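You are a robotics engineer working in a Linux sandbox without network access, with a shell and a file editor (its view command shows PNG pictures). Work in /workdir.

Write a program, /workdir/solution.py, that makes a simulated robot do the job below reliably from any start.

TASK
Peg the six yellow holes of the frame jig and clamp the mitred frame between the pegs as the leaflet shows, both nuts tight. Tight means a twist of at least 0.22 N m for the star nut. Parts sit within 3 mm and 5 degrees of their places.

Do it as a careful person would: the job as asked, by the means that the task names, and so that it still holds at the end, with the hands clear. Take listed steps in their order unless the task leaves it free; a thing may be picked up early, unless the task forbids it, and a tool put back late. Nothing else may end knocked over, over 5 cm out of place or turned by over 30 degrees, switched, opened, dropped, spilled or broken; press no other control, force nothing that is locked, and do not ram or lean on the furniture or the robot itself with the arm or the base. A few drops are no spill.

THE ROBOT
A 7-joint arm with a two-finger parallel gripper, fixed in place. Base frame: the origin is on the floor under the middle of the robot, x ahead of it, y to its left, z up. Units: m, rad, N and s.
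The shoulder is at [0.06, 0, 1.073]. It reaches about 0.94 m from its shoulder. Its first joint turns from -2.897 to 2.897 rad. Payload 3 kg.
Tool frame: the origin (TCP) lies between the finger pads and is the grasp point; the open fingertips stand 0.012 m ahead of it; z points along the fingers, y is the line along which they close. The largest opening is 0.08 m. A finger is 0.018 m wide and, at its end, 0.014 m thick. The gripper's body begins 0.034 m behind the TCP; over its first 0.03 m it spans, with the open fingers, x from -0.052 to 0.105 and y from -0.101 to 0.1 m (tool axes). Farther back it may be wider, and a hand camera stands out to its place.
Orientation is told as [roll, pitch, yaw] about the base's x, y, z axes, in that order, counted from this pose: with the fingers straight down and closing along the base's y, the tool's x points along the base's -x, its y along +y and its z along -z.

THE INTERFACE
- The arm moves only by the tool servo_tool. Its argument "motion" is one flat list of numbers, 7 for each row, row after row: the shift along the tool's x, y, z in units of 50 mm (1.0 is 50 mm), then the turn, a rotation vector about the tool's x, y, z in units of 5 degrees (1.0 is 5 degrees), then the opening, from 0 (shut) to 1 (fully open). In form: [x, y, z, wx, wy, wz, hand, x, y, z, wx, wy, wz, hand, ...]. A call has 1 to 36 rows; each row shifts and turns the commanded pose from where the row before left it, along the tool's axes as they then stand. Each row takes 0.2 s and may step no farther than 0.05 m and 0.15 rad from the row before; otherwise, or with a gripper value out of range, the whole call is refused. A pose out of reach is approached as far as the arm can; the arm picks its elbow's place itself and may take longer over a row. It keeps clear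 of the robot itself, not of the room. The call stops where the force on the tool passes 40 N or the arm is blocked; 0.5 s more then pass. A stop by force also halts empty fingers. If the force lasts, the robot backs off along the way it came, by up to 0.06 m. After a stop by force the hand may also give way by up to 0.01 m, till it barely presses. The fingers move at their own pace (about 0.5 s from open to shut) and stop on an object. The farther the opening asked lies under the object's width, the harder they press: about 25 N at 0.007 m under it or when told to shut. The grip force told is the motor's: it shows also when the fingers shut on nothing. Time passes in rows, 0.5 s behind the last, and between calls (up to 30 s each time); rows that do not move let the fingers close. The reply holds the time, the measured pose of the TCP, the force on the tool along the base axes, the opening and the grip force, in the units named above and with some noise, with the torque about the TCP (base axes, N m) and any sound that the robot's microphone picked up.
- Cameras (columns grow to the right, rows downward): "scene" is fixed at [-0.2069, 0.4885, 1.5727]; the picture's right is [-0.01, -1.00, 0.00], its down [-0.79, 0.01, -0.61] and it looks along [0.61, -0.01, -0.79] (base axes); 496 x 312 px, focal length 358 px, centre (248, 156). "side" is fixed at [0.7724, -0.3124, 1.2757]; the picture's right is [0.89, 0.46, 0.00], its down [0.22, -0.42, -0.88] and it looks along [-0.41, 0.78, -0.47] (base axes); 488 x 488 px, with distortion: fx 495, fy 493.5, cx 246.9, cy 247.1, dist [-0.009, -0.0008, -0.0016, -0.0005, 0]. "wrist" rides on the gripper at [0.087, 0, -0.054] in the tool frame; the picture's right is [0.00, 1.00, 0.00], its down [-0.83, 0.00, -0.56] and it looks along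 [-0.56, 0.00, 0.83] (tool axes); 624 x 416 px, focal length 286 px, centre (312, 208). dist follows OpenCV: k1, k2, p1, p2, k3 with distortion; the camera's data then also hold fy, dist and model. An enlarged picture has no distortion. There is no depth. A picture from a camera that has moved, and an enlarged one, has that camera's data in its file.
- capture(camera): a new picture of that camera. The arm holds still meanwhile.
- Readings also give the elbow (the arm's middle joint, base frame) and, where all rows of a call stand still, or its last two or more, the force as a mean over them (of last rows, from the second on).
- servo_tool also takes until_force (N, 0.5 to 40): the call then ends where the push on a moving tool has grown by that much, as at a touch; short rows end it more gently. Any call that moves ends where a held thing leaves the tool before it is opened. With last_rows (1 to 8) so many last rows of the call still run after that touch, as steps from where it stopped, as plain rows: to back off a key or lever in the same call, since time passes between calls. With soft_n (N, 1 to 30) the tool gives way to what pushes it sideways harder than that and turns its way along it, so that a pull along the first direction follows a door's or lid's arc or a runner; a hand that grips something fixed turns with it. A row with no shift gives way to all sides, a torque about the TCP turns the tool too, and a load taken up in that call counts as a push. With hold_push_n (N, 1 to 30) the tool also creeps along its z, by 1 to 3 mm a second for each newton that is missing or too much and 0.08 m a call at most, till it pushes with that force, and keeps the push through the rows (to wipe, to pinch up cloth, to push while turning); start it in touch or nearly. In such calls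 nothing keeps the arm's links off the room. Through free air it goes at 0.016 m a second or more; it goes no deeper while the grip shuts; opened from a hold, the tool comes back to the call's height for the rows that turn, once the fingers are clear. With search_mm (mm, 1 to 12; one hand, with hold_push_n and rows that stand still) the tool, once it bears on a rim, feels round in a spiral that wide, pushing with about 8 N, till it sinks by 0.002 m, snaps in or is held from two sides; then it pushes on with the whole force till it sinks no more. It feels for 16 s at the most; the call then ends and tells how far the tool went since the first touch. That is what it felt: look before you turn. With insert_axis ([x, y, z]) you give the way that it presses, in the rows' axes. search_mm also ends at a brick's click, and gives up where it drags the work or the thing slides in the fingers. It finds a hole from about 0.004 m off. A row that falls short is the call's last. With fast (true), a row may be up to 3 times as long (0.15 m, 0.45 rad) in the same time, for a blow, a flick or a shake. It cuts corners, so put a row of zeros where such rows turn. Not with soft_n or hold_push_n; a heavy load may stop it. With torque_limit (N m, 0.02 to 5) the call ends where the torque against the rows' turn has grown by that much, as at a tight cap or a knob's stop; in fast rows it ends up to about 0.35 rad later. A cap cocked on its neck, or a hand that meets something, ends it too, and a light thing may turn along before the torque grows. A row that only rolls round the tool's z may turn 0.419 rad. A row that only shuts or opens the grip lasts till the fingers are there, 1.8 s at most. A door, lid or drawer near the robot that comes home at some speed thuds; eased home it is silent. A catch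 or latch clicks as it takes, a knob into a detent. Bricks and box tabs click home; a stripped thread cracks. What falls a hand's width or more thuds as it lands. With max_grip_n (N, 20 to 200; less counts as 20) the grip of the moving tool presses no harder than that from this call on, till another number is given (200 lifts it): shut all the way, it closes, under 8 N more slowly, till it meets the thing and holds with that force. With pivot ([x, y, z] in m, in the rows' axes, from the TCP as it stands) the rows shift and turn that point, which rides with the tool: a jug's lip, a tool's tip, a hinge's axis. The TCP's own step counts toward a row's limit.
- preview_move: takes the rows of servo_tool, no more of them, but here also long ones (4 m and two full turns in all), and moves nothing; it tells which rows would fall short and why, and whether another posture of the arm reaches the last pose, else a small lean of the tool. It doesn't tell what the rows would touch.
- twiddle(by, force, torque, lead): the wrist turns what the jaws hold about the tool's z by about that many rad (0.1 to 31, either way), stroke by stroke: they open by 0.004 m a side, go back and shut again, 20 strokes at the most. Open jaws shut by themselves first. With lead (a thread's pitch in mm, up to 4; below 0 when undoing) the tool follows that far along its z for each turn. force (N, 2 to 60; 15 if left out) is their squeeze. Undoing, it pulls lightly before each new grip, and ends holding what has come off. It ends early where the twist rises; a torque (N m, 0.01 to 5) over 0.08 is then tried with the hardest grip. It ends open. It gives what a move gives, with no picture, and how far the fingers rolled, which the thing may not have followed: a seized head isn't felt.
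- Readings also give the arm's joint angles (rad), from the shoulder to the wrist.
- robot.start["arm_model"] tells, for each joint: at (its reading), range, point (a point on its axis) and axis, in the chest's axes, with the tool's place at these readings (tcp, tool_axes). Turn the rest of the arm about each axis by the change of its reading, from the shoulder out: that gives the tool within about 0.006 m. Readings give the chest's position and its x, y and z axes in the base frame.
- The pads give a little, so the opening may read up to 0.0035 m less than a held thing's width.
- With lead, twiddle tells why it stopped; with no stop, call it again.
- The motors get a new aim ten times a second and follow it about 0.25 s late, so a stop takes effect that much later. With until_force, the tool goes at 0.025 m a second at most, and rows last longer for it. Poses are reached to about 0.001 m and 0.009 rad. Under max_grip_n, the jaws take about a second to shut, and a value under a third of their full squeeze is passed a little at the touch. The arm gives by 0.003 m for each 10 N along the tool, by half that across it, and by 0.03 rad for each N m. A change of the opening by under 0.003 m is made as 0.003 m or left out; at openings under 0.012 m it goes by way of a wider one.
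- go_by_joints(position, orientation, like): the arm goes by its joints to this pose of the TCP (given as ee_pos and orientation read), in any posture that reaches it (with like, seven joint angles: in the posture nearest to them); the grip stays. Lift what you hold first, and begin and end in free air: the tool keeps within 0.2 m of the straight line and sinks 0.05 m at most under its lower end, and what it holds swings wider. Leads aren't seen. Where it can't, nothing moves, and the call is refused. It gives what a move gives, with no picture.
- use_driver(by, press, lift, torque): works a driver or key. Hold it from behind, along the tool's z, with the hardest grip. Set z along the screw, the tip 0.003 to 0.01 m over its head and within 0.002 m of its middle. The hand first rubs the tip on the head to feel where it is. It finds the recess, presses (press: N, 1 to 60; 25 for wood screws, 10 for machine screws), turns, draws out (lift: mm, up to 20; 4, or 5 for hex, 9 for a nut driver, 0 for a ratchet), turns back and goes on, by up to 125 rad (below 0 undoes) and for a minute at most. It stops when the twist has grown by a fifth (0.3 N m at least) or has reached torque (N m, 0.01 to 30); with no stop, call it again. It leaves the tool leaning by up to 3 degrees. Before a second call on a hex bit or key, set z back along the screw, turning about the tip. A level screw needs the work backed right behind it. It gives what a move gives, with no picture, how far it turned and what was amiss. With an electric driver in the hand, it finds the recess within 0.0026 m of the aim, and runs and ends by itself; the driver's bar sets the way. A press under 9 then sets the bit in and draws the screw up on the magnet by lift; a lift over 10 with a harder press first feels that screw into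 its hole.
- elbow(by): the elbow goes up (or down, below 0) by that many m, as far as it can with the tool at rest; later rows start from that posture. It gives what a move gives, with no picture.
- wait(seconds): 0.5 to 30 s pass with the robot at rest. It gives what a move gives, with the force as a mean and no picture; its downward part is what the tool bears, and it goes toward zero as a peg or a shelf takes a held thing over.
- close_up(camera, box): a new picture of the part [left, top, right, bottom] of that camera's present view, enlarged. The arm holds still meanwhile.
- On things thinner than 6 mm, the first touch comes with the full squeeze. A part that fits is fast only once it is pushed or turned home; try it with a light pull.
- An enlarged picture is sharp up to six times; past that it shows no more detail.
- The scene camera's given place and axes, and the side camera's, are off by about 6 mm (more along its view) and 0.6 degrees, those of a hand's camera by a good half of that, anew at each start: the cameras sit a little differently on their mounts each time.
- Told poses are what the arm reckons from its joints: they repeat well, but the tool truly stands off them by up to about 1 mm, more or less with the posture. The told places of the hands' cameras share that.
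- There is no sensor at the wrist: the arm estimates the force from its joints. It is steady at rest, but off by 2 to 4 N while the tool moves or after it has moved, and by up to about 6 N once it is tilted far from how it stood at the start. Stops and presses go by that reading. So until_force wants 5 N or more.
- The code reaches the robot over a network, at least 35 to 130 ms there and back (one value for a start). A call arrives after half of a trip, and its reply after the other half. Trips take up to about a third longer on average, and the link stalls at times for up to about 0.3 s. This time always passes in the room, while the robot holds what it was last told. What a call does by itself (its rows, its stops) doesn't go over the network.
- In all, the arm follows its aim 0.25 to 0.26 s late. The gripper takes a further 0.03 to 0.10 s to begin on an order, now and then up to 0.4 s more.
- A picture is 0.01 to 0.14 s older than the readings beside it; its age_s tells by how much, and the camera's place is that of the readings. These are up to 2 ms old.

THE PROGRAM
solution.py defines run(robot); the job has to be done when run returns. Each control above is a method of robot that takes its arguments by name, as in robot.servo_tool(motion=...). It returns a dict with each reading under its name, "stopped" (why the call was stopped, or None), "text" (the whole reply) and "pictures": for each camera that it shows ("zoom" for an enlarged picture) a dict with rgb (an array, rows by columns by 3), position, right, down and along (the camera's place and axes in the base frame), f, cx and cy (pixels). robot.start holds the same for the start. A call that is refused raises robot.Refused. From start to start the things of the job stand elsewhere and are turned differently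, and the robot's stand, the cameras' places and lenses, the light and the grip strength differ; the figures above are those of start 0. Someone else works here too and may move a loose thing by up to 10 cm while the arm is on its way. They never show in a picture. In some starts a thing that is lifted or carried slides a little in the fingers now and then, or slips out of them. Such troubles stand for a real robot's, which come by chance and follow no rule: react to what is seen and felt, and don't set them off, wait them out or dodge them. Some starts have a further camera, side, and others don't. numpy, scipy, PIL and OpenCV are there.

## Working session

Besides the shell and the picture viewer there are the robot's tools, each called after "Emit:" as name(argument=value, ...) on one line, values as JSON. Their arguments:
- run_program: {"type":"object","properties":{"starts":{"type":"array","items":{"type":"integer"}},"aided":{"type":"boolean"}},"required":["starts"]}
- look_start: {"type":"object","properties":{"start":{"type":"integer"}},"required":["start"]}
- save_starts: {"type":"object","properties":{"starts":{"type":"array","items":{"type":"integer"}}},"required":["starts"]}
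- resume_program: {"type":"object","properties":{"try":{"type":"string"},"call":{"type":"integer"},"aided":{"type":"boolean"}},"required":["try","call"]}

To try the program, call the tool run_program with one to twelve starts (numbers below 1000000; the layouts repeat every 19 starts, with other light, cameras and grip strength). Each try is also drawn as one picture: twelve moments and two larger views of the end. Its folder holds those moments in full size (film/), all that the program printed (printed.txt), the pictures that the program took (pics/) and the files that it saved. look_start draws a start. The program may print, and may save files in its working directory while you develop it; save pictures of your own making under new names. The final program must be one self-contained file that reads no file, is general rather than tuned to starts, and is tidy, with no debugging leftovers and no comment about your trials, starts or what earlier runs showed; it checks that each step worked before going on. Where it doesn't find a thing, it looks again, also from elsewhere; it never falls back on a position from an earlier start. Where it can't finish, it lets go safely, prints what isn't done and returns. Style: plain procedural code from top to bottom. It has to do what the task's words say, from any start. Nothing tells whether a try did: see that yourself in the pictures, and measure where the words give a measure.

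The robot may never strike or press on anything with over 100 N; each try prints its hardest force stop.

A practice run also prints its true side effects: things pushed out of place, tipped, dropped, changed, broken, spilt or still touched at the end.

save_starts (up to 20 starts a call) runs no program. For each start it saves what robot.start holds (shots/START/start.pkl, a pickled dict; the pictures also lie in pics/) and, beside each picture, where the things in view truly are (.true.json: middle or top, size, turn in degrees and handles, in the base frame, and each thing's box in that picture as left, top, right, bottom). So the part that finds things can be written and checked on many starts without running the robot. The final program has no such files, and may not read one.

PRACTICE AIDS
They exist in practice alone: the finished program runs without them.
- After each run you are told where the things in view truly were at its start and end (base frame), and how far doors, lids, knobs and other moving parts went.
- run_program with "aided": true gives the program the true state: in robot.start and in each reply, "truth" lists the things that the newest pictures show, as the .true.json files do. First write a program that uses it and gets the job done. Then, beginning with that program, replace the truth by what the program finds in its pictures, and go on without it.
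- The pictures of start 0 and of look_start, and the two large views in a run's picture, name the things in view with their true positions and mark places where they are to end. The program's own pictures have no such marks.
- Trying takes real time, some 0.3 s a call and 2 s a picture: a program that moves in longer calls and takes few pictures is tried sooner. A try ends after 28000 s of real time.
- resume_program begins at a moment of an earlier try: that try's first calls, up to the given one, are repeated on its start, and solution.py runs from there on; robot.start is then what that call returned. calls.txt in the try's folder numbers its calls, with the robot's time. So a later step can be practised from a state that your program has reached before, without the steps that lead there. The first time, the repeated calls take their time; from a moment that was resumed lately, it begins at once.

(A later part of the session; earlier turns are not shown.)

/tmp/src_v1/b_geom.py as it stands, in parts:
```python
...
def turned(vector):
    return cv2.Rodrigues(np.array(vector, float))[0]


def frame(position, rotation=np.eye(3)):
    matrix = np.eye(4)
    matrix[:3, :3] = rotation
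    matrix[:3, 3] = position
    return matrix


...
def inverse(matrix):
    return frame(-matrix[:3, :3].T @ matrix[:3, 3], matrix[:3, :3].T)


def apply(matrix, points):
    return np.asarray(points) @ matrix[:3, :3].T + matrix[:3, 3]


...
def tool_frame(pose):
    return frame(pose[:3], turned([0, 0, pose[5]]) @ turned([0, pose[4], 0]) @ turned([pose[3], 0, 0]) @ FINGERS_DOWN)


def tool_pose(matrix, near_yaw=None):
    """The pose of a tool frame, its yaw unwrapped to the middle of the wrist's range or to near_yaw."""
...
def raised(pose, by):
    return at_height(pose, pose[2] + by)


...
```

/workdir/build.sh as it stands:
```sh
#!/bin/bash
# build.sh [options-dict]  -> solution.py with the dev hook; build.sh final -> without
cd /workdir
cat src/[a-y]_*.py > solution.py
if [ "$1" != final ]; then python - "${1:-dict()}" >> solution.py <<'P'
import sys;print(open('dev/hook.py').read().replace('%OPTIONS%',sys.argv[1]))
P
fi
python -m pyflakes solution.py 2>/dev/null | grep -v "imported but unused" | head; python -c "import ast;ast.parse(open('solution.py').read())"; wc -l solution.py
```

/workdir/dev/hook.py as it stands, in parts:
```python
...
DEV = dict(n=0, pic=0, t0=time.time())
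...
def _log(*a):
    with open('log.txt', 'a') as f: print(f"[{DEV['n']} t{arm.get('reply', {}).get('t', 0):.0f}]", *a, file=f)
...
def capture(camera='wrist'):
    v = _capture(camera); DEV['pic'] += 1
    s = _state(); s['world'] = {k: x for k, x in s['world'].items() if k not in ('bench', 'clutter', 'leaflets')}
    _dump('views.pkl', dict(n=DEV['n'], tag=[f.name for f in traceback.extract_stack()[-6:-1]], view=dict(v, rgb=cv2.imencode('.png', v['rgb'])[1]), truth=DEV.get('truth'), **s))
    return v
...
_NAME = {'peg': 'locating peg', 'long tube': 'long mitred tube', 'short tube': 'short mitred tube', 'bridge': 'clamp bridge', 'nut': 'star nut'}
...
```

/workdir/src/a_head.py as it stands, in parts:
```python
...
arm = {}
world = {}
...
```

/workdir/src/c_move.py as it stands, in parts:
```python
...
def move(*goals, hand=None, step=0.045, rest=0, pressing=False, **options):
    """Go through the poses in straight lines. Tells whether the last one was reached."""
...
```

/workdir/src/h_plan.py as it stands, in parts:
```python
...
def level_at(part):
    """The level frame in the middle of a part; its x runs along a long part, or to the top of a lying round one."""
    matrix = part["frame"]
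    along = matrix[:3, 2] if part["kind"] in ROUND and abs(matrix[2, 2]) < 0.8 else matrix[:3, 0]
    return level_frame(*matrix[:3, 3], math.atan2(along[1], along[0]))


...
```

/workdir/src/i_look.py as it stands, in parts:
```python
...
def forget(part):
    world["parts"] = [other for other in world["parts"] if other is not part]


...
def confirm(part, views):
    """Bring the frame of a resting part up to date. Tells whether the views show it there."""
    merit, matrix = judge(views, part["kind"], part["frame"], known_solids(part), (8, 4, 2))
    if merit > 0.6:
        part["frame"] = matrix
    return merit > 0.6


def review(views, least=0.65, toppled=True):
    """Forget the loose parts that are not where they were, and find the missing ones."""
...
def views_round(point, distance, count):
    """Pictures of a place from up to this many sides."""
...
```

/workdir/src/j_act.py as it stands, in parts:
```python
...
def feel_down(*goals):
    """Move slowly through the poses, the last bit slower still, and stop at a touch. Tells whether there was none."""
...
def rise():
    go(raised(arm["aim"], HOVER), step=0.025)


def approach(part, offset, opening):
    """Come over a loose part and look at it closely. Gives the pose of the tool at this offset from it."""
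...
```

```bash
cd /workdir && cat > dev/do_roll.py <<'E'
def _try(d,sign,path,rho=0.27,op=0.03):
    kind='short tube'
    p=min((p for p in world['parts'] if p['kind']==kind),key=lambda p:abs((inverse(world['jig'])@p['frame'])[0,3]-0.25))
    L=level_at(p);side=sign*np.sign(L[:3,1]@world['jig'][:3,0]);way=side*L[:3,1]
    Ts=[L@frame([0,side*(0.01-d),0.01],turned([side*rho,0,0]))@frame([0,-side*op/2,0.012])@tool_frame([0,0,0,0,0,yaw]) for yaw in (0,math.pi)]
    T=min(Ts,key=lambda t:abs(tool_pose(t)[5]-arm['aim'][5]))
    pose=approach(p,inverse(p['frame'])@T,op);feel_down(raised(pose,0.003))
    down=(tool_frame(pose)[:3,:3].T@[0,0,-1]).tolist()
    move(rest=8,pressing=True,hold_push_n=6,insert_axis=down)
    confirm(p,[capture()]);F=p['frame'];start=arm['aim'].copy();z0=arm['pose'][2]
    C=min((t for t in DEV['truth'] if t['name']==_NAME[kind]),key=lambda t:np.linalg.norm(t['centre']-F[:3,3]))['centre'];out=[]
    E=apply(tool_frame(arm['pose']),[[0,s*arm['opening']/2,0.012] for s in (1,-1)]);E=E[np.argmax(E@way)]
    _log('STEP --- asked',d,'seen',round(10-(E-F[:3,3])@way*1000,1),arm['reply']['contact_force'][2],'z',round((z0-pose[2])*1000,1))
    for a,b,push in path:
        move(start+np.r_[a/1000*way,0,0,0]+[0,0,b/1000,0,0,0],step=0.002,pressing=True,rest=1,**(dict(hold_push_n=6,insert_axis=down) if push else {}))
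        capture();T=min((t for t in DEV['truth'] if t['name']==_NAME[kind]),key=lambda t:np.linalg.norm(t['centre']-F[:3,3]))
        out.append(f"({(arm['pose']-start)[:3]@way*1000:.1f},{(arm['pose'][2]-z0)*1000:.1f})p{(np.array(T['centre'])-C)@way*1000:.0f} t{T['tilt']} F{arm['reply']['contact_force'][2]:.0f}"+('!' if arm['reply']['stopped'] else ''))
    _log('STEP',' | '.join(out))
    arm['aim']=arm['pose'].copy();rise();forget(p);review(views_round(F[:3,3],0.25,2))
P=[(4,0,1),(8,0,1),(11,0,1),(13,0,0),(14.5,-1.5,0),(16,-3,0)]
for d,sign in ((0.007,1),(0.0055,-1),(0.004,1),(0.008,-1)):
    _try(d,sign,P)
raise SystemExit
E
./build.sh "dict(resume=('016_start1',110),do=open('/workdir/dev/do_roll.py').read())"; python - <<'E'
import pickle
s=pickle.load(open('/workdir/shots/1/start.pkl','rb'));print(s['arm_model']['range'])
E
```

```text
1650 solution.py
[[-2.86234, 2.86234], [-1.72788, 1.72788], [-2.86234, 2.86234], [0.10472, 3.03687], [-2.86234, 2.86234], [-0.57596, 3.12414], [-3.64774, 2.07694]]
```

Emit:
resume_program(try="016_start1", call=110, aided=true)

```text
start 1: the program ran to its end; ended at 242 s after 92 calls; force stops 0; side effects: none; picture: runs/019_start1/film.png
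truly, at the start (base frame, m): locating peg middle [0.262, 0.382, 0.772], turned -45.0 degrees; locating peg middle [0.296, 0.416, 0.772], turned -45.0 degrees; locating peg middle [0.33, 0.45, 0.772], turned -45.0 degrees; locating peg middle [0.363, 0.484, 0.772], turned -45.0 degrees; locating peg middle [0.397, 0.518, 0.772], turned -45.0 degrees; locating peg middle [0.431, 0.552, 0.772], turned -45.0 degrees; long mitred tube middle [0.363, 0.566, 0.75], turned 46.0 degrees; long mitred tube middle [0.307, 0.606, 0.75], turned -151.0 degrees; short mitred tube middle [0.231, 0.445, 0.75], turned 52.0 degrees; short mitred tube middle [0.168, 0.475, 0.75], turned -127.0 degrees; clamp bridge middle [0.628, 0.485, 0.748], turned -170.0 degrees; clamp bridge middle [0.452, 0.155, 0.748], turned 30.0 degrees; star nut middle [0.564, 0.177, 0.751], turned -161.0 degrees; star nut middle [0.747, 0.25, 0.751], turned -10.0 degrees
truly, at the end (base frame, m): locating peg middle [0.551, 0.255, 0.788], turned -45.0 degrees; locating peg middle [0.587, 0.361, 0.788], turned -45.0 degrees; locating peg middle [0.41, 0.325, 0.788], turned -45.0 degrees; locating peg middle [0.516, 0.431, 0.788], turned -45.0 degrees; locating peg middle [0.446, 0.431, 0.788], turned -45.0 degrees; locating peg middle [0.481, 0.255, 0.788], turned -45.0 degrees; long mitred tube middle [0.363, 0.566, 0.75], turned 46.0 degrees; long mitred tube middle [0.307, 0.606, 0.75], turned -151.0 degrees; short mitred tube middle [0.231, 0.445, 0.75], turned 52.0 degrees; short mitred tube middle [0.649, 0.164, 0.75], turned 44.0 degrees; clamp bridge middle [0.628, 0.485, 0.748], turned -170.0 degrees; clamp bridge middle [0.452, 0.155, 0.748], turned 30.0 degrees; star nut middle [0.564, 0.177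, 0.751], turned -161.0 degrees; star nut middle [0.747, 0.25, 0.751], turned -10.0 degrees; pointed upright middle [0.695, 0.044, 0.752], turned -45.0 degrees; pointed upright middle [0.737, 0.002, 0.752], turned -45.0 degrees
truly, parts that move: left fixture clamp lever turns from 0 (shut) to 98 (open) degrees: 98 at the start, 98 to 98 on the way, 98 at the end
```

```bash
cd /workdir && grep "STEP\|FOUND\|TROUB\|Error" $(ls -d runs/* | tail -1)/log.txt | cut -c1-230
```

```text
[116 t162] STEP --- asked 0.007 seen 6.5 5.2 z 26.8
[128 t169] STEP (4.5,-3.7)p0 t0 F1 | (7.6,-6.6)p0 t0 F2 | (10.6,-10.2)p0 t0 F0 | (13.0,-10.1)p0 t0 F1 | (13.7,-11.5)p0 t0 F1 | (15.4,-13.5)p0 t0 F1
[133 t174] FOUND short tube (233.7 -19.6 -30.4 0 0 90) 1.0 true [ 0.4 -1.4  0.4] tilt 0
[139 t184] STEP --- asked 0.0055 seen 6.0 6.4 z 0.1
[151 t192] STEP (3.6,0.5)p2 t9 F7 | (8.0,-0.1)p4 t20 F4 | (10.8,-1.2)p6 t29 F5 | (13.0,-1.3)p0 t0 F2 | (13.7,-3.4)p1 t0 F2 | (15.3,-4.5)p2 t0 F2
[156 t197] FOUND short tube (231.9 -19.3 -30.2 0 0 89.3) 1.0 true [ 0.4 -0.9  0.2] tilt 0
[162 t206] STEP --- asked 0.004 seen 2.8 6.9 z 20.6
[174 t214] STEP (4.3,-3.7)p0 t0 F2 | (8.2,-7.7)p0 t0 F1 | (11.2,-12.0)p0 t0 F2 | (13.4,-11.6)p0 t0 F1 | (14.2,-12.5)p0 t0 F1 | (15.5,-12.9)p1 t0 F3
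[179 t219] FOUND short tube (233 -18.7 -30.2 0 0 89.2) 1.0 true [ 0.2 -1.5  0.2] tilt 0
[185 t229] STEP --- asked 0.008 seen 8.2 7.1 z 0.6
[197 t236] STEP (4.0,0.1)p1 t0 F7 | (7.8,-0.2)p3 t12 F5 | (10.7,-0.7)p5 t20 F6 | (13.1,-1.1)p6 t26 F4 | (14.4,-2.1)p7 t30 F5 | (15.8,-4.6)p0 t0 F2
[202 t242] FOUND short tube (232.7 -19.2 -30.4 0 0 88.9) 1.0 true [-0.2 -1.4  0.5] tilt 0
```

```bash
cd /workdir; ls; ls src dev runs; wc -l src/*; cat build.sh; cat dev/hook.py
```

```text
all_scene.png
all_wrist.png
build.sh
cal0.npy
dev
lg.sh
pics
runs
shots
solution.py
src
start0
tr.py
v.png
v2.png
dev:
base.py
do_roll.py
e1.py
e2.py
e3.py
e4.py
e5.py
e6.py
ed.py
hook.py
lib.py
m1.py
m2.py
m3.py
t1.py
t10.py
t11.py
t2.py
t3.py
t4.py
t5.py
t6.py
t7.py
t8.py
t9.py
u1.py
u2.py
u3.py
u4.py
u5.py
u6.py
u7.py
v1.py
v2.py
v3.py
v4.py
v5.py
v6.py

runs:
002_start0
003_start9
004_start0
005_start0
006_start0
007_start0
008_start0
009_start0
009_start1
009_start2
009_start3
009_start4
009_start5
009_start6
009_start7
009_start8
009_start9
010_start0
011_start1
011_start2
011_start3
011_start4
012_start2
013_start2
014_start2
015_start1
016_start1
017_start1
018_start1
019_start1

src:
a_head.py
b_geom.py
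c_move.py
d_cam.py
e_fit.py
f_shape.py
g_find.py
h_plan.py
i_look.py
j_act.py
   78 src/a_head.py
   67 src/b_geom.py
   92 src/c_move.py
  104 src/d_cam.py
  161 src/e_fit.py
  103 src/f_shape.py
  198 src/g_find.py
  294 src/h_plan.py
  180 src/i_look.py
  286 src/j_act.py
 1563 total
#!/bin/bash
# build.sh [options-dict]  -> solution.py with the dev hook; build.sh final -> without
cd /workdir
cat src/[a-y]_*.py > solution.py
if [ "$1" != final ]; then python - "${1:-dict()}" >> solution.py <<'P'
import sys;print(open('dev/hook.py').read().replace('%OPTIONS%',sys.argv[1]))
P
fi
python -m pyflakes solution.py 2>/dev/null | grep -v "imported but unused" | head; python -c "import ast;ast.parse(open('solution.py').read())"; wc -l solution.py


# ================= development hook (not part of the final program)
import pickle, time, sys, copy, traceback, os
DEV = dict(n=0, pic=0, t0=time.time())
DEV.update(%OPTIONS%)
np.set_printoptions(suppress=True, linewidth=250)
def _log(*a):
    with open('log.txt', 'a') as f: print(f"[{DEV['n']} t{arm.get('reply', {}).get('t', 0):.0f}]", *a, file=f)
def _dump(name, obj):
    with open(name, 'ab') as f: pickle.dump(obj, f)
def _v6(m): return '(' + ' '.join(f'{x + 0:g}' for x in np.r_[m[:3, 3] * 1000, np.degrees(Rotation.from_matrix(m[:3, :3]).as_rotvec())].round(1)) + ')'
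class _Robot:
    def __init__(s, robot): s.robot, s.start, s.Refused = robot, robot.start, robot.Refused
    def __getattr__(s, name):
        def call(**kw):
            r = getattr(s.robot, name)(**kw); DEV['n'] += 1
            if r.get('truth') is not None and name == 'capture': DEV['truth'] = r['truth']
            if name != 'capture':
                extra = {k: v for k, v in r.items() if k not in ('t', 'ee_pos', 'orientation', 'contact_force', 'ft_torque', 'opening', 'grip_force', 'joint angles', 'elbow', 'chest position', 'chest axes', 'text', 'pictures', 'truth', 'mean force') and not k.startswith(('joints allow', 'stopped in')) and v is not None}
                odd = [l for l in r['text'].split('\n') if l.split(':')[0] not in r and not l.startswith('stopped')]
                _log('   ', name[:5], len(kw.get('motion', [])) // 7, {k: v for k, v in kw.items() if k not in ('motion', 'insert_axis')} or '', r['ee_pos'], r['orientation'], 'F', r['contact_force'], 'T', r['ft_torque'], 'o', r['opening'], extra or '', odd or '')
            return r
        return call
def _state():
    return dict(arm={k: v for k, v in arm.items() if k not in ('robot', 'reply')}, world=dict(world))
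_capture = capture
def capture(camera='wrist'):
    v = _capture(camera); DEV['pic'] += 1
    s = _state(); s['world'] = {k: x for k, x in s['world'].items() if k not in ('bench', 'clutter', 'leaflets')}
    _dump('views.pkl', dict(n=DEV['n'], tag=[f.name for f in traceback.extract_stack()[-6:-1]], view=dict(v, rgb=cv2.imencode('.png', v['rgb'])[1]), truth=DEV.get('truth'), **s))
    return v
def _wrap(name, before=None, after=None):
    f = globals()[name]
    def g(*a, **k):
        c = before(*a, **k) if before else None
        t = time.process_time(); r = f(*a, **k)
        if after: after(r, c, time.process_time() - t, *a, **k)
        return r
    globals()[name] = g
def _rel(m): return _v6(inverse(world['jig']) @ m)
def _g(G): return _v6(G @ frame([0, 0, 0], FINGERS_DOWN))
def _snap(kind):
    _dump('states.pkl', dict(n=DEV['n'], **_state())); _log('NEXT', kind, f"real {time.time() - DEV['t0']:.0f}")
    if DEV.get('do'): exec(DEV.pop('do'), globals())
    if kind == DEV.get('stop'): raise SystemExit
_wrap('fit_next', _snap)
_wrap('pick', lambda p, g, o: _log('PICK', p['kind'], _rel(p['frame']), 'grip', _g(g), o))
_wrap('put_down', lambda p, m: _log('PUT', p['kind'], _rel(m)))
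_wrap('stroke', lambda p, t, **k: _log('STROKE', p['kind'], _rel(p['frame']), _rel(t[0]), _rel(t[-1])))
_wrap('look_again', lambda p: _log('LOOK AGAIN'))
_wrap('review', None, lambda r, c, t, *a: _log('REVIEW missing', [k for k in SHAPES if missing(k)], f'{t:.1f}s'))
_wrap('find_parts', lambda *a: list(world['parts']), lambda r, c, t, *a: len(c) and [_log('FOUND', p['kind'], _rel(p['frame']), round(p['frame'][2, 2], 2), _true(p['kind'], p['frame'])) for p in world['parts'] if not any(p is q for q in c)])
_wrap('judge', None, lambda r, c, t, *a: DEV.update(merit=round(r[0], 2)))
_wrap('survey', None, lambda r, c, t: _log('SURVEY', _v6(world['jig']), 'mount', _v6(arm['mount']), 'missing', [k for k in SHAPES if missing(k)], f'{t:.1f}s'))
_wrap('fit_part', None, lambda r, c, t, *a, **k: DEV.setdefault('fits', []).append(round(r[1], 2)))
_wrap('likeness', None, lambda r, c, t, *a: DEV.update(like=np.round(r, 2)))
_wrap('confirm', lambda p, v: p['frame'], lambda r, c, t, p, v: len(v) == 1 and _log('CONFIRM', p['kind'], r, _v6(inverse(c) @ p['frame']), DEV['merit'], DEV['like']))
_NAME = {'peg': 'locating peg', 'long tube': 'long mitred tube', 'short tube': 'short mitred tube', 'bridge': 'clamp bridge', 'nut': 'star nut'}
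def _true(kind, m, axes=np.eye(4)):
    ts = [t for t in DEV.get('truth') or [] if t['name'] == _NAME[kind]]
    if not ts: return ''
    t = min(ts, key=lambda t: np.linalg.norm(t['centre'] - m[:3, 3]))
    return f"true {(axes[:3, :3].T @ (t['centre'] - m[:3, 3]) * 1000).round(1)} tilt {t['tilt']}"
def _hold0(p): DEV['fits'] = []; return p['grip']
_wrap('look_at_hold', _hold0, lambda r, c, t, p: _log('HOLD', p['kind'], _v6(c @ inverse(p['grip'])), 'fits', len(DEV['fits']), DEV['fits'][0], max(DEV['fits']), 'jig', _rel(r), 'part', _v6(inverse(r) @ tool_frame(arm['pose']) @ inverse(p['grip'])), _true(p['kind'], tool_frame(arm['pose']) @ inverse(p['grip']), tool_frame(arm['pose']) @ inverse(p['grip']))))
_wrap('fit_resting', None, lambda r, c, t, *a, **k: DEV.update(rest=r))
_wrap('sits_right', None, lambda r, c, t, p, v: _log('CHECK', p['kind'], p['seat'], r, _v6(inverse(p['frame']) @ DEV['rest'][0]), round(DEV['rest'][1], 2), _true(p['kind'], p['frame'])))
_init = Trouble.__init__
def _trouble(s, *a): _init(s, *a); _log('TROUBLE', *a)
Trouble.__init__ = _trouble
PATIENCE = DEV.get('patience', PATIENCE)
_run = run
def run(robot):
    robot = _Robot(robot)
    if DEV.get('resume'):
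        folder, n = DEV['resume']
        with open(f'/workdir/runs/{folder}/states.pkl', 'rb') as f:
            while (s := pickle.load(f))['n'] != n: pass
        def resumed(robot):
            arm.update(s['arm'], robot=robot); world.update(knocks=[]); world.update(s['world']); note(robot.start); DEV['n'] = n
        globals().update(meet_robot=resumed, survey=lambda: None)
    try: _run(robot)
    except SystemExit: pass
    except Exception: _log(traceback.format_exc()); print(traceback.format_exc()[-600:])
    _dump('states.pkl', dict(n=DEV['n'], **_state())); _log('END', f"real {time.time() - DEV['t0']:.0f}")
```

```bash
cd /workdir; cat src/a_head.py src/b_geom.py src/c_move.py
```

```text
"""Peg the frame jig, lay the mitred frame between the pegs and clamp it with two bridges.

Lengths are in metres. A pose is [x, y, z, roll, pitch, yaw] of the TCP in the base frame.
"""
import heapq
import itertools
import math

import cv2
import numpy as np
from scipy import ndimage
from scipy.spatial.transform import Rotation

# The jig, in its own frame: origin in the middle of the plate's top, x along its long side.
PLATE_HALF = np.array([0.125, 0.100])
PLATE_HEIGHT = 0.040
YELLOW_HOLES = np.array([[-0.05, 0.075], [0.05, 0.075], [-0.1, 0.025],
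                         [0.1, -0.025], [-0.05, -0.075], [0.05, -0.075]])
PLAIN_HOLES = np.array([[x, y] for x in (-0.1, -0.05, 0.0, 0.05, 0.1)
                        for y in (-0.075, -0.025, 0.025, 0.075)
                        if np.abs(YELLOW_HOLES - [x, y]).sum(1).min() > 0.01])
RING_RADIUS = 0.0165
HOLE_RADIUS = 0.0083
STUDS = np.array([[-0.04, 0.0], [0.04, 0.0]])
STUD_HEIGHT = 0.0496
RACK_FLOOR = 0.006
RACK_HEIGHT = 0.024
LEAFLET_SLOPE = 2.0

# The map of the bench, in the jig's frame.
MAP_LOW = np.array([-0.56, -0.32])
MAP_HIGH = np.array([0.56, 0.40])
PART_RANGE = 0.5
CELL = 0.002
FINE_CELL = 0.001

# The hand.
FINGERS_DOWN = np.diag([-1.0, 1.0, -1.0])
CAMERA_PLACE = np.array([0.0867, 0.0, -0.0531])
CAMERA_ALONG = np.array([-0.5623, 0.0, 0.8269])
FULL_OPENING = 0.08
REACH_MARGIN = 0.011
TURN_MARGIN = 0.2
HOVER = 0.05
RELEASE_PLAY = 0.006
DRAG_OPENING = 0.03

# How each kind of part is held: the TCP's depth under its top, and how far off its middle and how
# slanted a grip may be when the part goes to its seat.
GRIP_DEPTH = {"peg": 0.013, "long tube": 0.003, "short tube": 0.001, "bridge": 0.001, "nut": 0.006}
SEATING_SHIFT = {"peg": 0, "long tube": 0.021, "short tube": 0.025, "bridge": 0.021, "nut": 0}
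SEATING_PITCH = {"peg": 0.4, "long tube": 0.4, "short tube": 0.25, "bridge": 0.55, "nut": 0}

ROUND = ("peg", "nut")
PITCHES = (0, -0.12, 0.12, -0.25, 0.25, -0.4, 0.4, 0.55, 0.7, 0.8, 0.9)
LOWEST_PITCH = -0.42

# Forces, and the nuts' thread.
TOUCH = 8
PRESS = 9
NUT_TWIST = 0.4
THREAD_PITCH_MM = 1.25
THREAD_RUN = 0.0076

# The survey: places in the jig's frame, with the camera's distance, its turn and its greatest pitch.
SURVEY = [(0, 0, 0.30, 0, 0.35), (0.25, -0.06, 0.36, 0, 0.35), (0.25, 0.15, 0.34, 0, 0.05),
          (0, 0.15, 0.34, 0, 0.05), (-0.28, 0.15, 0.34, 0, 0.05), (-0.28, -0.06, 0.36, 0, 0.35),
          (-0.05, 0, 0.30, -1.3, 0.15), (0.05, 0, 0.30, 1.5, 0.15)]
SURE = 0.85
PATIENCE = 14

arm = {}
world = {}


class Trouble(Exception):
    """A step that did not work."""


# ---------------------------------------------------------------- geometry

def wrap(angle, period=2 * math.pi):
    return (angle + period / 2) % period - period / 2


def turned(vector):
    return cv2.Rodrigues(np.array(vector, float))[0]


def frame(position, rotation=np.eye(3)):
    matrix = np.eye(4)
    matrix[:3, :3] = rotation
    matrix[:3, 3] = position
    return matrix


def level_frame(x, y, z, yaw):
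    return frame([x, y, z], turned([0, 0, yaw]))


def nudge(step):
    return frame(step[:3], turned(step[3:]))


def inverse(matrix):
    return frame(-matrix[:3, :3].T @ matrix[:3, 3], matrix[:3, :3].T)


def apply(matrix, points):
    return np.asarray(points) @ matrix[:3, :3].T + matrix[:3, 3]


def heading(matrix):
    return math.atan2(matrix[1, 0], matrix[0, 0])


def tool_frame(pose):
    return frame(pose[:3], turned([0, 0, pose[5]]) @ turned([0, pose[4], 0]) @ turned([pose[3], 0, 0]) @ FINGERS_DOWN)


def tool_pose(matrix, near_yaw=None):
    """The pose of a tool frame, its yaw unwrapped to the middle of the wrist's range or to near_yaw."""
    axes = matrix[:3, :3] @ FINGERS_DOWN
    pose = np.array([*matrix[:3, 3], math.atan2(axes[2, 1], axes[2, 2]), -math.asin(np.clip(axes[2, 0], -1, 1)), heading(axes)])
    if near_yaw is None:
        near_yaw = azimuth(pose) - np.mean(arm["roll_range"])
    pose[5] = near_yaw + wrap(pose[5] - near_yaw)
    return pose


def at_height(pose, z):
    return np.array([pose[0], pose[1], z, *pose[3:]])


def raised(pose, by):
    return at_height(pose, pose[2] + by)


def azimuth(point):
    return math.atan2(point[1] - arm["shoulder"][1], point[0] - arm["shoulder"][0])


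def unit(vectors):
    return vectors / np.maximum(np.linalg.norm(vectors, axis=-1, keepdims=True), 1e-12)


# ---------------------------------------------------------------- moving the arm

def meet_robot(robot):
    start = robot.start
    model = start["arm_model"]
    points = np.array(model["point"])
    tcp, tool_z = np.array(model["tcp"]), np.array(model["tool_axes"])[2]
    wrist_to_tcp = tcp - points[5]
    arm.clear()
    world.clear()
    world["knocks"] = []
    arm.update(
        robot=robot, hand=start["opening"], held=None, mount=np.eye(4), roll_range=model["range"][6],
        shoulder=np.array(start["chest position"]) + points[0] @ np.array(start["chest axes"]),
        stretch=np.linalg.norm(points[3] - points[1]) + np.linalg.norm(points[5] - points[3]),
        hand_length=wrist_to_tcp @ tool_z, wrist_offset=np.linalg.norm(np.cross(wrist_to_tcp, tool_z)))
    note(start)
    arm["aim"] = arm["pose"].copy()


def note(reply):
    pose = np.r_[reply["ee_pos"], reply["orientation"]]
    about = azimuth(pose) - reply["joint angles"][6]
    pose[5] = about + wrap(pose[5] - about)
    arm.update(reply=reply, pose=pose, opening=reply["opening"])
    return reply


def spare_reach(pose):
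    """How much farther the arm could stretch at this pose."""
    tool_z = tool_frame(pose)[:3, 2]
    wrist = pose[:3] - arm["hand_length"] * tool_z - arm["shoulder"]
    along = wrist @ tool_z
    return arm["stretch"] - math.hypot(along, math.sqrt(wrist @ wrist - along ** 2) - arm["wrist_offset"])


def spare_roll(pose):
    """How far the last joint would stand from its nearer limit at this pose."""
    joint = azimuth(pose) - pose[5]
    return min(joint - arm["roll_range"][0], arm["roll_range"][1] - joint)


def reachable(pose):
    return spare_reach(pose) > REACH_MARGIN and spare_roll(pose) > TURN_MARGIN


def rows_between(start, goal, step):
    count = max(1, math.ceil(max(np.linalg.norm(goal[:3] - start[:3]) / step,
                                 np.linalg.norm(goal[3:] - start[3:]) / 0.13)))
    frames = [tool_frame(start + (goal - start) * k / count) for k in range(count + 1)]
    rows = []
    for before, after in zip(frames, frames[1:]):
        change = inverse(before) @ after
        turn = np.degrees(Rotation.from_matrix(change[:3, :3]).as_rotvec())
        rows.append([*(change[:3, 3] / 0.05), *(turn / 5), arm["hand"] / FULL_OPENING])
    return rows


def move(*goals, hand=None, step=0.045, rest=0, pressing=False, **options):
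    """Go through the poses in straight lines. Tells whether the last one was reached."""
    if hand is not None:
        arm["hand"] = float(np.clip(hand, 0, FULL_OPENING))
    path = [arm["aim"], *[np.array(goal, float) for goal in goals]]
    rows = [row for a, b in zip(path, path[1:]) for row in rows_between(a, b, step)]
    rows += [[0] * 6 + [arm["hand"] / FULL_OPENING]] * rest
    for first in range(0, len(rows), 36):
        motion = [float(value) for row in rows[first:first + 36] for value in row]
        reply = note(arm["robot"].servo_tool(motion=motion, **options))
        if reply["stopped"] or "out of reach" in reply["text"]:
            arm["aim"] = aim_after_stop(path)
            return False
    error = arm["pose"] - path[-1]
    astray = np.linalg.norm(error[:3]) > 0.004 or np.linalg.norm(error[3:]) > 0.03
    arm["aim"] = path[-1] + (0 if pressing else 1 if astray else 0.25) * error
    return pressing or not astray


def aim_after_stop(path):
    """After a stop the commanded pose lies on the way, beside the tool."""
    for start, goal in zip(path, path[1:]):
        way = goal - start
        share = (arm["pose"] - start)[:3] @ way[:3] / (way[:3] @ way[:3] + 1e-12)
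        error = arm["pose"] - start - share * way
        if -0.1 < share < 1.1 and np.linalg.norm(error[:3]) < 0.003 and np.linalg.norm(error[3:]) < 0.02:
            return start + share * way
    return arm["pose"].copy()


def set_fingers(opening):
    move(hand=opening, rest=1, pressing=True)
```

```bash
cd /workdir; cat src/d_cam.py src/e_fit.py src/f_shape.py
```

```text
# ---------------------------------------------------------------- pictures

def view_of(picture, on_hand):
    """A picture without distortion, with its camera as a frame (x right, y down, z along)."""
    rgb, f = np.ascontiguousarray(picture["rgb"]), float(picture["f"])
    centre = np.array([picture["cx"], picture["cy"]], float) - 0.5
    if picture.get("dist") is not None and picture.get("model", "radial") == "radial":
        lens = np.array([[f, 0, centre[0]], [0, picture.get("fy", f), centre[1]], [0, 0, 1]])
        plain = np.array([[f, 0, centre[0]], [0, f, centre[1]], [0, 0, 1]])
        rgb = cv2.undistort(rgb, lens, np.array(picture["dist"], float), None, plain)
    axes = Rotation.from_matrix(np.array([picture[k] for k in ("right", "down", "along")]).T).as_matrix()
    told = frame(picture["position"], axes)
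    return dict(rgb=rgb, f=f, centre=centre, told=told, on_hand=on_hand, opening=arm["opening"],
                camera=told @ arm["mount"] if on_hand else told, tool=tool_frame(arm["pose"]))


def capture(camera="wrist"):
    return view_of(arm["robot"].capture(camera=camera)["pictures"][camera], camera == "wrist")


def project(view, points):
    local = apply(inverse(view["camera"]), points)
    return local[..., :2] / np.maximum(local[..., 2:], 1e-3) * view["f"] + view["centre"]


def on_plane(view, pixels, z):
    """Where the rays through these pixels meet the level plane at height z."""
    pixels = np.asarray(pixels, float)
    rays = np.concatenate([(pixels - view["centre"]) / view["f"], np.ones(pixels.shape[:-1] + (1,))], -1)
    rays = rays @ view["camera"][:3, :3].T
    origin = view["camera"][:3, 3]
    return origin + rays * (z - origin[2]) / np.minimum(rays[..., 2:], -1e-3)


def sample(image, pixels, outside=0):
    """Bilinear samples of an image at an array of pixels of any shape."""
    flat = np.clip(pixels.reshape(-1, 2), -1e4, 1e4).astype(np.float32)
    padded = np.concatenate([flat, np.zeros((-len(flat) % 512 + 512, 2), np.float32)]).reshape(-1, 512, 2)
    values = cv2.remap(image, padded, None, cv2.INTER_LINEAR, borderValue=(outside,) * 4)
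    return values.reshape(-1, *image.shape[2:])[:len(flat)].reshape(pixels.shape[:-1] + image.shape[2:])


def viewpoint(target, distance, yaw, pitches):
    """The first reachable pose, by these pitches, from which the hand camera looks at the target."""
    for pitch in pitches:
        axes = tool_frame([0, 0, 0, 0, pitch, yaw])[:3, :3]
        pose = tool_pose(frame(target - axes @ (CAMERA_ALONG * distance + CAMERA_PLACE), axes))
        if reachable(pose):
            return pose
    return None


def yellowness(view):
    if "yellow" not in view:
        rgb = view["rgb"].astype(np.float32)
        view["yellow"] = (np.minimum(rgb[..., 0], 1.25 * rgb[..., 1]) - rgb[..., 2]) / (rgb.max(2) + 25)
    return view["yellow"]


def ring_centres(view):
    """Pixels in the middle of yellow blobs that have a dark hole."""
    yellow = cv2.GaussianBlur(yellowness(view), (0, 0), 0.6)
    red = view["rgb"][..., 0].astype(np.float32)
    yellow = yellow * (view["rgb"][..., 1] > 0.62 * red)
    found = []
    for level in (0.55, 0.47, 0.4, 0.33, 0.26):
        outlines, tree = cv2.findContours((yellow > level).astype(np.uint8), cv2.RETR_CCOMP, cv2.CHAIN_APPROX_NONE)
        for outline, links in zip(outlines, tree[0] if outlines else []):
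            if links[3] >= 0 or links[2] < 0 or not 12 <= len(outline) <= 400:
                continue
            centre, size, _ = cv2.fitEllipse(outline)
            oval = abs(cv2.contourArea(outline) / (math.pi / 4 * size[0] * size[1] + 1e-6) - 1) < 0.12
            middle = np.array([centre])
            if oval and sample(red, middle)[0] < 0.65 * sample(red, outline[:, 0]).mean() \
                    and all(np.hypot(*(middle[0] - other)) > 3 for other in found):
                found.append(middle[0])
    return np.array(found).reshape(-1, 2)


def jig_from_rings(view):
    """The jig's frame from the pattern of its yellow rings, with the number of rings that agree."""
    eye = view["camera"][:3, 3]
    depth = eye[2] - (arm["shoulder"][2] - 0.3)
    spots = (on_plane(view, ring_centres(view), eye[2] - depth) - eye)[:, :2] @ [1, 1j]
    pattern = YELLOW_HOLES @ [1, 1j]
    best, best_score = (None, 0), 0
    for (a, b), (i, j) in itertools.product(itertools.combinations(spots[:40], 2),
                                            itertools.permutations(range(6), 2)):
        factor = (b - a) / (pattern[j] - pattern[i])
        if not 0.6 < abs(factor) < 1.6:
            continue
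        misses = np.abs((a + (pattern - pattern[i]) * factor)[:, None] - spots)
        agree = misses.min(1) < 0.009
        score = agree.sum() - misses.min(1)[agree].sum() * 10
        if agree.sum() >= 4 and score > best_score:
            factor, middle = np.linalg.lstsq(np.c_[pattern[agree], np.ones(agree.sum())],
                                             spots[misses.argmin(1)[agree]], rcond=None)[0]
            origin = eye + np.array([middle.real, middle.imag, -depth]) / abs(factor)
            facing = azimuth(origin) - math.pi / 2
            best = level_frame(*origin, facing + wrap(np.angle(factor) - facing, math.pi)), agree.sum()
            best_score = score
    return best


# ---------------------------------------------------------------- fitting shapes to pictures
# An edge sample is a row of eight: its point, its direction, its side and how much it counts.
# The side is 1 if the picture is brighter on the edge's left, -1 if darker, 0 if that is not known.

def line_edges(a, b, side=0, spacing=0.002):
    a, b = np.asarray(a, float), np.asarray(b, float)
    count = max(1, round(np.linalg.norm(b - a) / spacing))
    return np.c_[a + (b - a) * (np.arange(count)[:, None] + 0.5) / count, np.tile([*unit(b - a), side, 1], (count, 1))]


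def circle(radius, z=0.0, count=16, centre=(0, 0)):
    angles = np.arange(count) * 2 * math.pi / count
    return np.c_[centre[0] + radius * np.cos(angles), centre[1] + radius * np.sin(angles), np.full(count, z)]


def circle_edges(radius, z, side, count=36, centre=(0, 0)):
    outward = circle(1, 0, count)
    return np.c_[circle(radius, z, count, centre), -outward[:, 1], outward[:, 0], outward[:, 2], np.tile([side, 1], (count, 1))]


def box_corners(x, y, z):
    return np.array(list(itertools.product(x, y, z)), float)


def box_surface(x, y, z, spacing=0.005):
    """Points on a box's sides and on its face of highest z."""
    axes = [np.linspace(*ends, math.ceil((ends[1] - ends[0]) / spacing) + 1) for ends in (x, y, z)]
    points = np.array(list(itertools.product(*axes)))
    return points[np.isin(points[:, 0], x) | np.isin(points[:, 1], y) | (points[:, 2] == z[1])]


def finger_solids(tool, opening):
    half = opening / 2
    tip = box_corners((-0.0095, 0.0095), (half, half + 0.016), (0.01,))
    root = box_corners((-0.011, 0.011), (half, half + 0.028), (-0.022, -0.04))
    return [apply(tool, np.r_[tip, root] * [1, side, 1]) for side in (1, -1)]


def covered(view, solids, margin=3):
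    """The mask of the picture that the fingers and these convex solids cover."""
    mask = np.zeros(view["rgb"].shape[:2], np.uint8)
    if view["on_hand"]:
        solids = [*solids, *finger_solids(view["tool"], view["opening"] - 0.002)]
    for solid in solids:
        ahead = apply(inverse(view["camera"]), solid)[:, 2] > 0.004
        if ahead.sum() >= 3:
            pixels = np.clip(project(view, solid[ahead]), -3000, 3000)
            cv2.fillConvexPoly(mask, cv2.convexHull(pixels.round().astype(np.int32)), 1)
    mask[[0, -1]] = mask[:, [0, -1]] = 1
    return cv2.dilate(mask, cv2.getStructuringElement(cv2.MORPH_ELLIPSE, (2 * margin + 1,) * 2))


def edge_image(view):
    """Brightness and two colour channels, in linear light, where blur does not shift an edge."""
    if "edges" not in view:
        red, green, blue = (view["rgb"].astype(np.float32).transpose(2, 0, 1) / 255) ** 2.2
        view["edges"] = np.dstack([(red + green + blue) / 3, red - blue, 2 * green - red - blue])
    return view["edges"]


def trace(view, matrix, edges, hidden, reach):
    """Look across each visible edge sample for the edge in the picture."""
    pixels = project(view, apply(matrix, edges[:, :3]))
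    keep = sample(hidden, pixels, 1) == 0
    edges, pixels = edges[keep], pixels[keep]
    along = unit(project(view, apply(matrix, edges[:, :3] + 1e-4 * edges[:, 3:6])) - pixels)
    left = np.c_[along[:, 1], -along[:, 0]]
    offsets = np.arange(-reach - 2, reach + 2.1, 0.5)
    grid = pixels[:, None] + offsets[:, None] * left[:, None]
    profile = sum(sample(edge_image(view), grid + k * along[:, None]) for k in (-1, 0, 1)) / 3
    slope = ndimage.gaussian_filter1d(profile, 1.3, axis=1, order=1) / (profile[..., :1].mean(1, keepdims=True) + 0.02)
    strength = np.linalg.norm(slope, axis=2)
    signed = (slope[..., 0] + 0.5 * slope[..., 1]) * edges[:, 6:7]
    strength = np.where(edges[:, 6:7] == 0, strength, np.maximum(signed, 0))
    strength[sample(hidden, grid, 1) > 0] = 0
    before, middle, after = strength[:, 3:-5], strength[:, 4:-4], strength[:, 5:-3]
    peaks = np.where((middle > before) & (middle >= after), middle, 0)
    best = (np.sqrt(peaks) * np.exp(-0.7 * (offsets[4:-4] / reach) ** 2)).argmax(1)
    pick = np.arange(len(best)), best
    bend = np.minimum(before[pick] - 2 * middle[pick] + after[pick], -1e-6)
    shift = offsets[4:-4][best] + 0.5 * np.clip(0.5 * (before[pick] - after[pick]) / bend, -0.5, 0.5)
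    return dict(view=view, points=edges[:, :3], target=pixels + shift[:, None] * left, left=left, count=edges[:, 7].sum(),
                weight=np.clip((peaks[pick] - 0.012) / 0.04, 0, 1) * edges[:, 7])


def misses(traced, matrix, camera=None):
    view = traced["view"] if camera is None else dict(traced["view"], camera=camera)
    return ((project(view, apply(matrix, traced["points"])) - traced["target"]) * traced["left"]).sum(1)


def solve(residuals, weight, spread, start, scale):
    """Robust Gauss-Newton for parameters that are expected within the given spread of zero."""
    values, spread = start.copy(), np.asarray(spread, float)
    for _ in range(4):
        now = residuals(values)
        slopes = np.array([(residuals(values + 1e-5 * step) - now) / 1e-5 for step in np.eye(len(values))])
        trust = weight / (1 + (now / scale) ** 2) ** 1.5 / scale ** 2
        normal = (slopes * trust) @ slopes.T + np.diag(spread ** -2)
        values = values - np.linalg.solve(normal, (slopes * trust) @ now + values / spread ** 2)
    return values


def fit_shape(views, matrix, edges, spread, reaches, solids=()):
    """Move a shape till its edges lie on those in the pictures.

    Gives its frame, the share of its visible edge that the pictures bear out, and the number of visible samples.
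    """
    hidden = [covered(view, solids) for view in views]
    step = np.zeros(6)
    for reach in reaches:
        now = matrix @ nudge(step)
        traces = [trace(view, now, edges(view, now), mask, reach) for view, mask in zip(views, hidden)]
        weight = np.concatenate([traced["weight"] for traced in traces])
        count = sum(traced["count"] for traced in traces)
        if count < 4:
            return matrix, 0.0, count

        def residuals(values):
            moved = matrix @ nudge(values)
            return np.concatenate([misses(traced, moved) for traced in traces])

        step = solve(residuals, weight, spread, step, max(0.7, reach / 3))
    return matrix @ nudge(step), weight[np.abs(residuals(step)) < 1].sum() / count, count


def jig_edges(*_):
    rings = [circle_edges(RING_RADIUS, 0, 1, 48, hole) for hole in YELLOW_HOLES]
    holes = [circle_edges(HOLE_RADIUS, -0.001, -1, 20, hole) for hole in PLAIN_HOLES]
    return np.concatenate(rings + holes)


def stud_solids(jig):
    return [apply(jig, np.r_[circle(0.0045, 0, 8, stud), circle(0.0045, STUD_HEIGHT, 8, stud)]) for stud in STUDS]


def calibrate(views, jig):
    """The jig's frame and the hand camera's true seat on its mount, from pictures of the empty jig."""
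    seen = []
    for view in views:
        guess, rings = jig_from_rings(view)
        if rings >= 4 and np.linalg.norm(guess[:3, 3] - jig[:3, 3]) < 0.04:
            guess = guess @ nudge([0, 0, 0, 0, 0, math.pi * (abs(wrap(heading(guess) - heading(jig))) > 1.5)])
            solids = stud_solids(guess)
            fitted, support, _ = fit_shape([view], guess, jig_edges, [0.01] * 3 + [0.02] * 3, (5, 3, 2), solids)
            if support > 0.5:
                seen.append(trace(view, fitted, jig_edges(), covered(view, solids), 2))
    if len(seen) < 3:
        raise Trouble("the jig does not show clearly in the hand camera")

    def frames(values):
        return jig @ nudge([*values[:3], 0, 0, values[3]]), nudge(values[4:])

    def residuals(values):
        moved, mount = frames(values)
        return np.concatenate([misses(traced, moved, traced["view"]["told"] @ mount) for traced in seen])

    values, weight = np.zeros(10), np.concatenate([traced["weight"] for traced in seen])
    for scale in (30, 8, 2, 1):
        values = solve(residuals, weight * min(scale, 10) ** 2, [0.1] * 4 + [0.005, 0.005, 0.008] + [0.008] * 3, values, scale)
    return frames(values)


# ---------------------------------------------------------------- the parts' shapes
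# A shape is a few convex solids, and marks: edges on its faces, each with the way that its face looks.
# A tube is known by its marks alone, the other parts by their outline too.

def polygon_edges(corners, side=0):
    return np.concatenate([line_edges(a, b, side) for a, b in zip(corners, np.roll(corners, -1, 0))])


def tube_shape(length):
    def corner(end, y, z):
        return [end * (length / 2 - 0.01 - y), y, z]

    ring = (-1, -1), (1, -1), (1, 1), (-1, 1)
    marks = []
    for sign in (-1, 1):
        marks += [([0, 0, sign], polygon_edges([corner(end, 0.0095 * y, 0.0098 * sign) for end, y in ring])),
                  ([0, sign, 0], polygon_edges([corner(end, 0.0098 * sign, 0.0095 * z) for end, z in ring])),
                  ([0.7 * sign, 0.7, 0], polygon_edges([corner(sign, 0.008 * y, 0.008 * z * sign) for y, z in ring], -1)[::2])]
    points = box_surface((-length / 2, length / 2), (-0.01, 0.01), (-0.01, 0.01))
    points[:, 0] *= 1 - (0.02 + 2 * points[:, 1]) / length
    return dict(solids=[np.array([corner(end, 0.01 * y, 0.01 * z) for end in (-1, 1) for y, z in ring])], marks=marks,
                points=points, width=0.020, height=0.020, length=length, colour="grey", count=2)


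def bridge_shape():
    marks = [([0, 0, z], circle_edges(0.0048, 0.008 * z, -1, 24)) for z in (-1, 1)]
    marks += [([0, 0, z], line_edges([0.058 * end, -0.011, 0.008 * z], [0.058 * end, 0.011, 0.008 * z], spacing=0.001))
              for end in (-1, 1) for z in (-1, 1)]
    extent = (-0.058, 0.058), (-0.011, 0.011), (-0.008, 0.008)
    return dict(solids=[box_corners(*extent)], marks=marks, points=box_surface(*extent),
                width=0.022, height=0.016, length=0.116, colour="orange", count=2)


def peg_shape():
    body = np.r_[circle(0.0125, -0.008, 24), circle(0.0125, 0.018, 24), circle(0.01, 0.026, 24)]
    shank = np.r_[circle(0.0079, -0.008, 24), circle(0.0079, -0.024, 24), circle(0.0065, -0.026, 24)]
    return dict(solids=[body, shank], marks=[([0, 0, 1], circle_edges(0.01, 0.026, 0))], points=np.r_[body, shank],
                width=0.025, height=0.052, length=0.025, colour="grey", count=6)


def nut_shape():
    def lobes(z, inset):
        radius = 0.016 - inset + 0.001 * np.cos(np.arange(36) * math.pi / 3)
        return circle(1, z, 36) * np.c_[radius, radius, np.ones(36)]

    head = np.r_[lobes(-0.003, 0), lobes(0.0095, 0), lobes(0.011, 0.0015)]
    hub = np.r_[circle(0.01, -0.003, 24), circle(0.01, -0.011, 24)]
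    return dict(solids=[head, hub], marks=[([0, 0, 1], circle_edges(0.0044, 0.011, -1, 18))], points=np.r_[head, hub],
                width=0.031, height=0.022, length=0.034, colour="grey", count=2)


SHAPES = {"peg": peg_shape(), "long tube": tube_shape(0.174), "short tube": tube_shape(0.124),
          "bridge": bridge_shape(), "nut": nut_shape()}


def solids_of(kind, matrix):
    return [apply(matrix, solid) for solid in SHAPES[kind]["solids"]]


def edges_of(kind):
    """The function that gives the edge samples of this kind of part in a view."""
    def visible(view, matrix):
        shape = SHAPES[kind]
        eye = apply(inverse(matrix), view["camera"][:3, 3])
        edges = [mark for normal, mark in shape["marks"] if unit(eye - mark[:, :3].mean(0)) @ normal > 0.25]
        if "tube" in kind and edges:
            return np.concatenate(edges)
        pixels = [project(view, solid).astype(np.float32) for solid in solids_of(kind, matrix)]
        rings = [cv2.convexHull(corners, returnPoints=False).ravel() for corners in pixels]
        spacing = 2.5 * np.linalg.norm(eye) / view["f"]
        for index, (solid, ring) in enumerate(zip(shape["solids"], rings)):
            outline = np.concatenate([line_edges(solid[a], solid[b], 0, spacing) for a, b in zip(ring, np.roll(ring, 1))])
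            for other in set(range(len(rings))) - {index}:
                inside = [cv2.pointPolygonTest(pixels[other][rings[other]], (float(u), float(v)), True) > -1.5
                          for u, v in project(view, apply(matrix, outline[:, :3]))]
                outline = outline[~np.array(inside, bool)]
            edges.append(outline)
        return np.concatenate(edges)
    return visible


def fit_part(views, kind, matrix, about, spread, reaches, solids=(), lengthwise=1.0):
    """Fit a part that may move from its frame by this spread along and round the axes of the frame about.

    The edges that run along the part count by the factor lengthwise.
    """
    own = inverse(about) @ matrix

    def edges(view, now):
        samples = edges_of(kind)(view, now @ own)
        samples[np.abs(samples[:, 3]) > 0.999, 7] = lengthwise
        return np.c_[apply(own, samples[:, :3]), samples[:, 3:6] @ own[:3, :3].T, samples[:, 6:]]

    fitted, support, samples = fit_shape(views, about, edges, spread, reaches, solids)
    return fitted @ own, support, samples


def jig_solids(jig):
    plate = box_corners(PLATE_HALF[0] * np.array([-1, 1]), PLATE_HALF[1] * np.array([-1, 1]), (-PLATE_HEIGHT, 0))
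    feet = box_corners((-0.149, 0.149), (-0.012, 0.012), (-PLATE_HEIGHT, 0.007 - PLATE_HEIGHT))
    return [apply(jig, plate), apply(jig, feet), *stud_solids(jig)]
```

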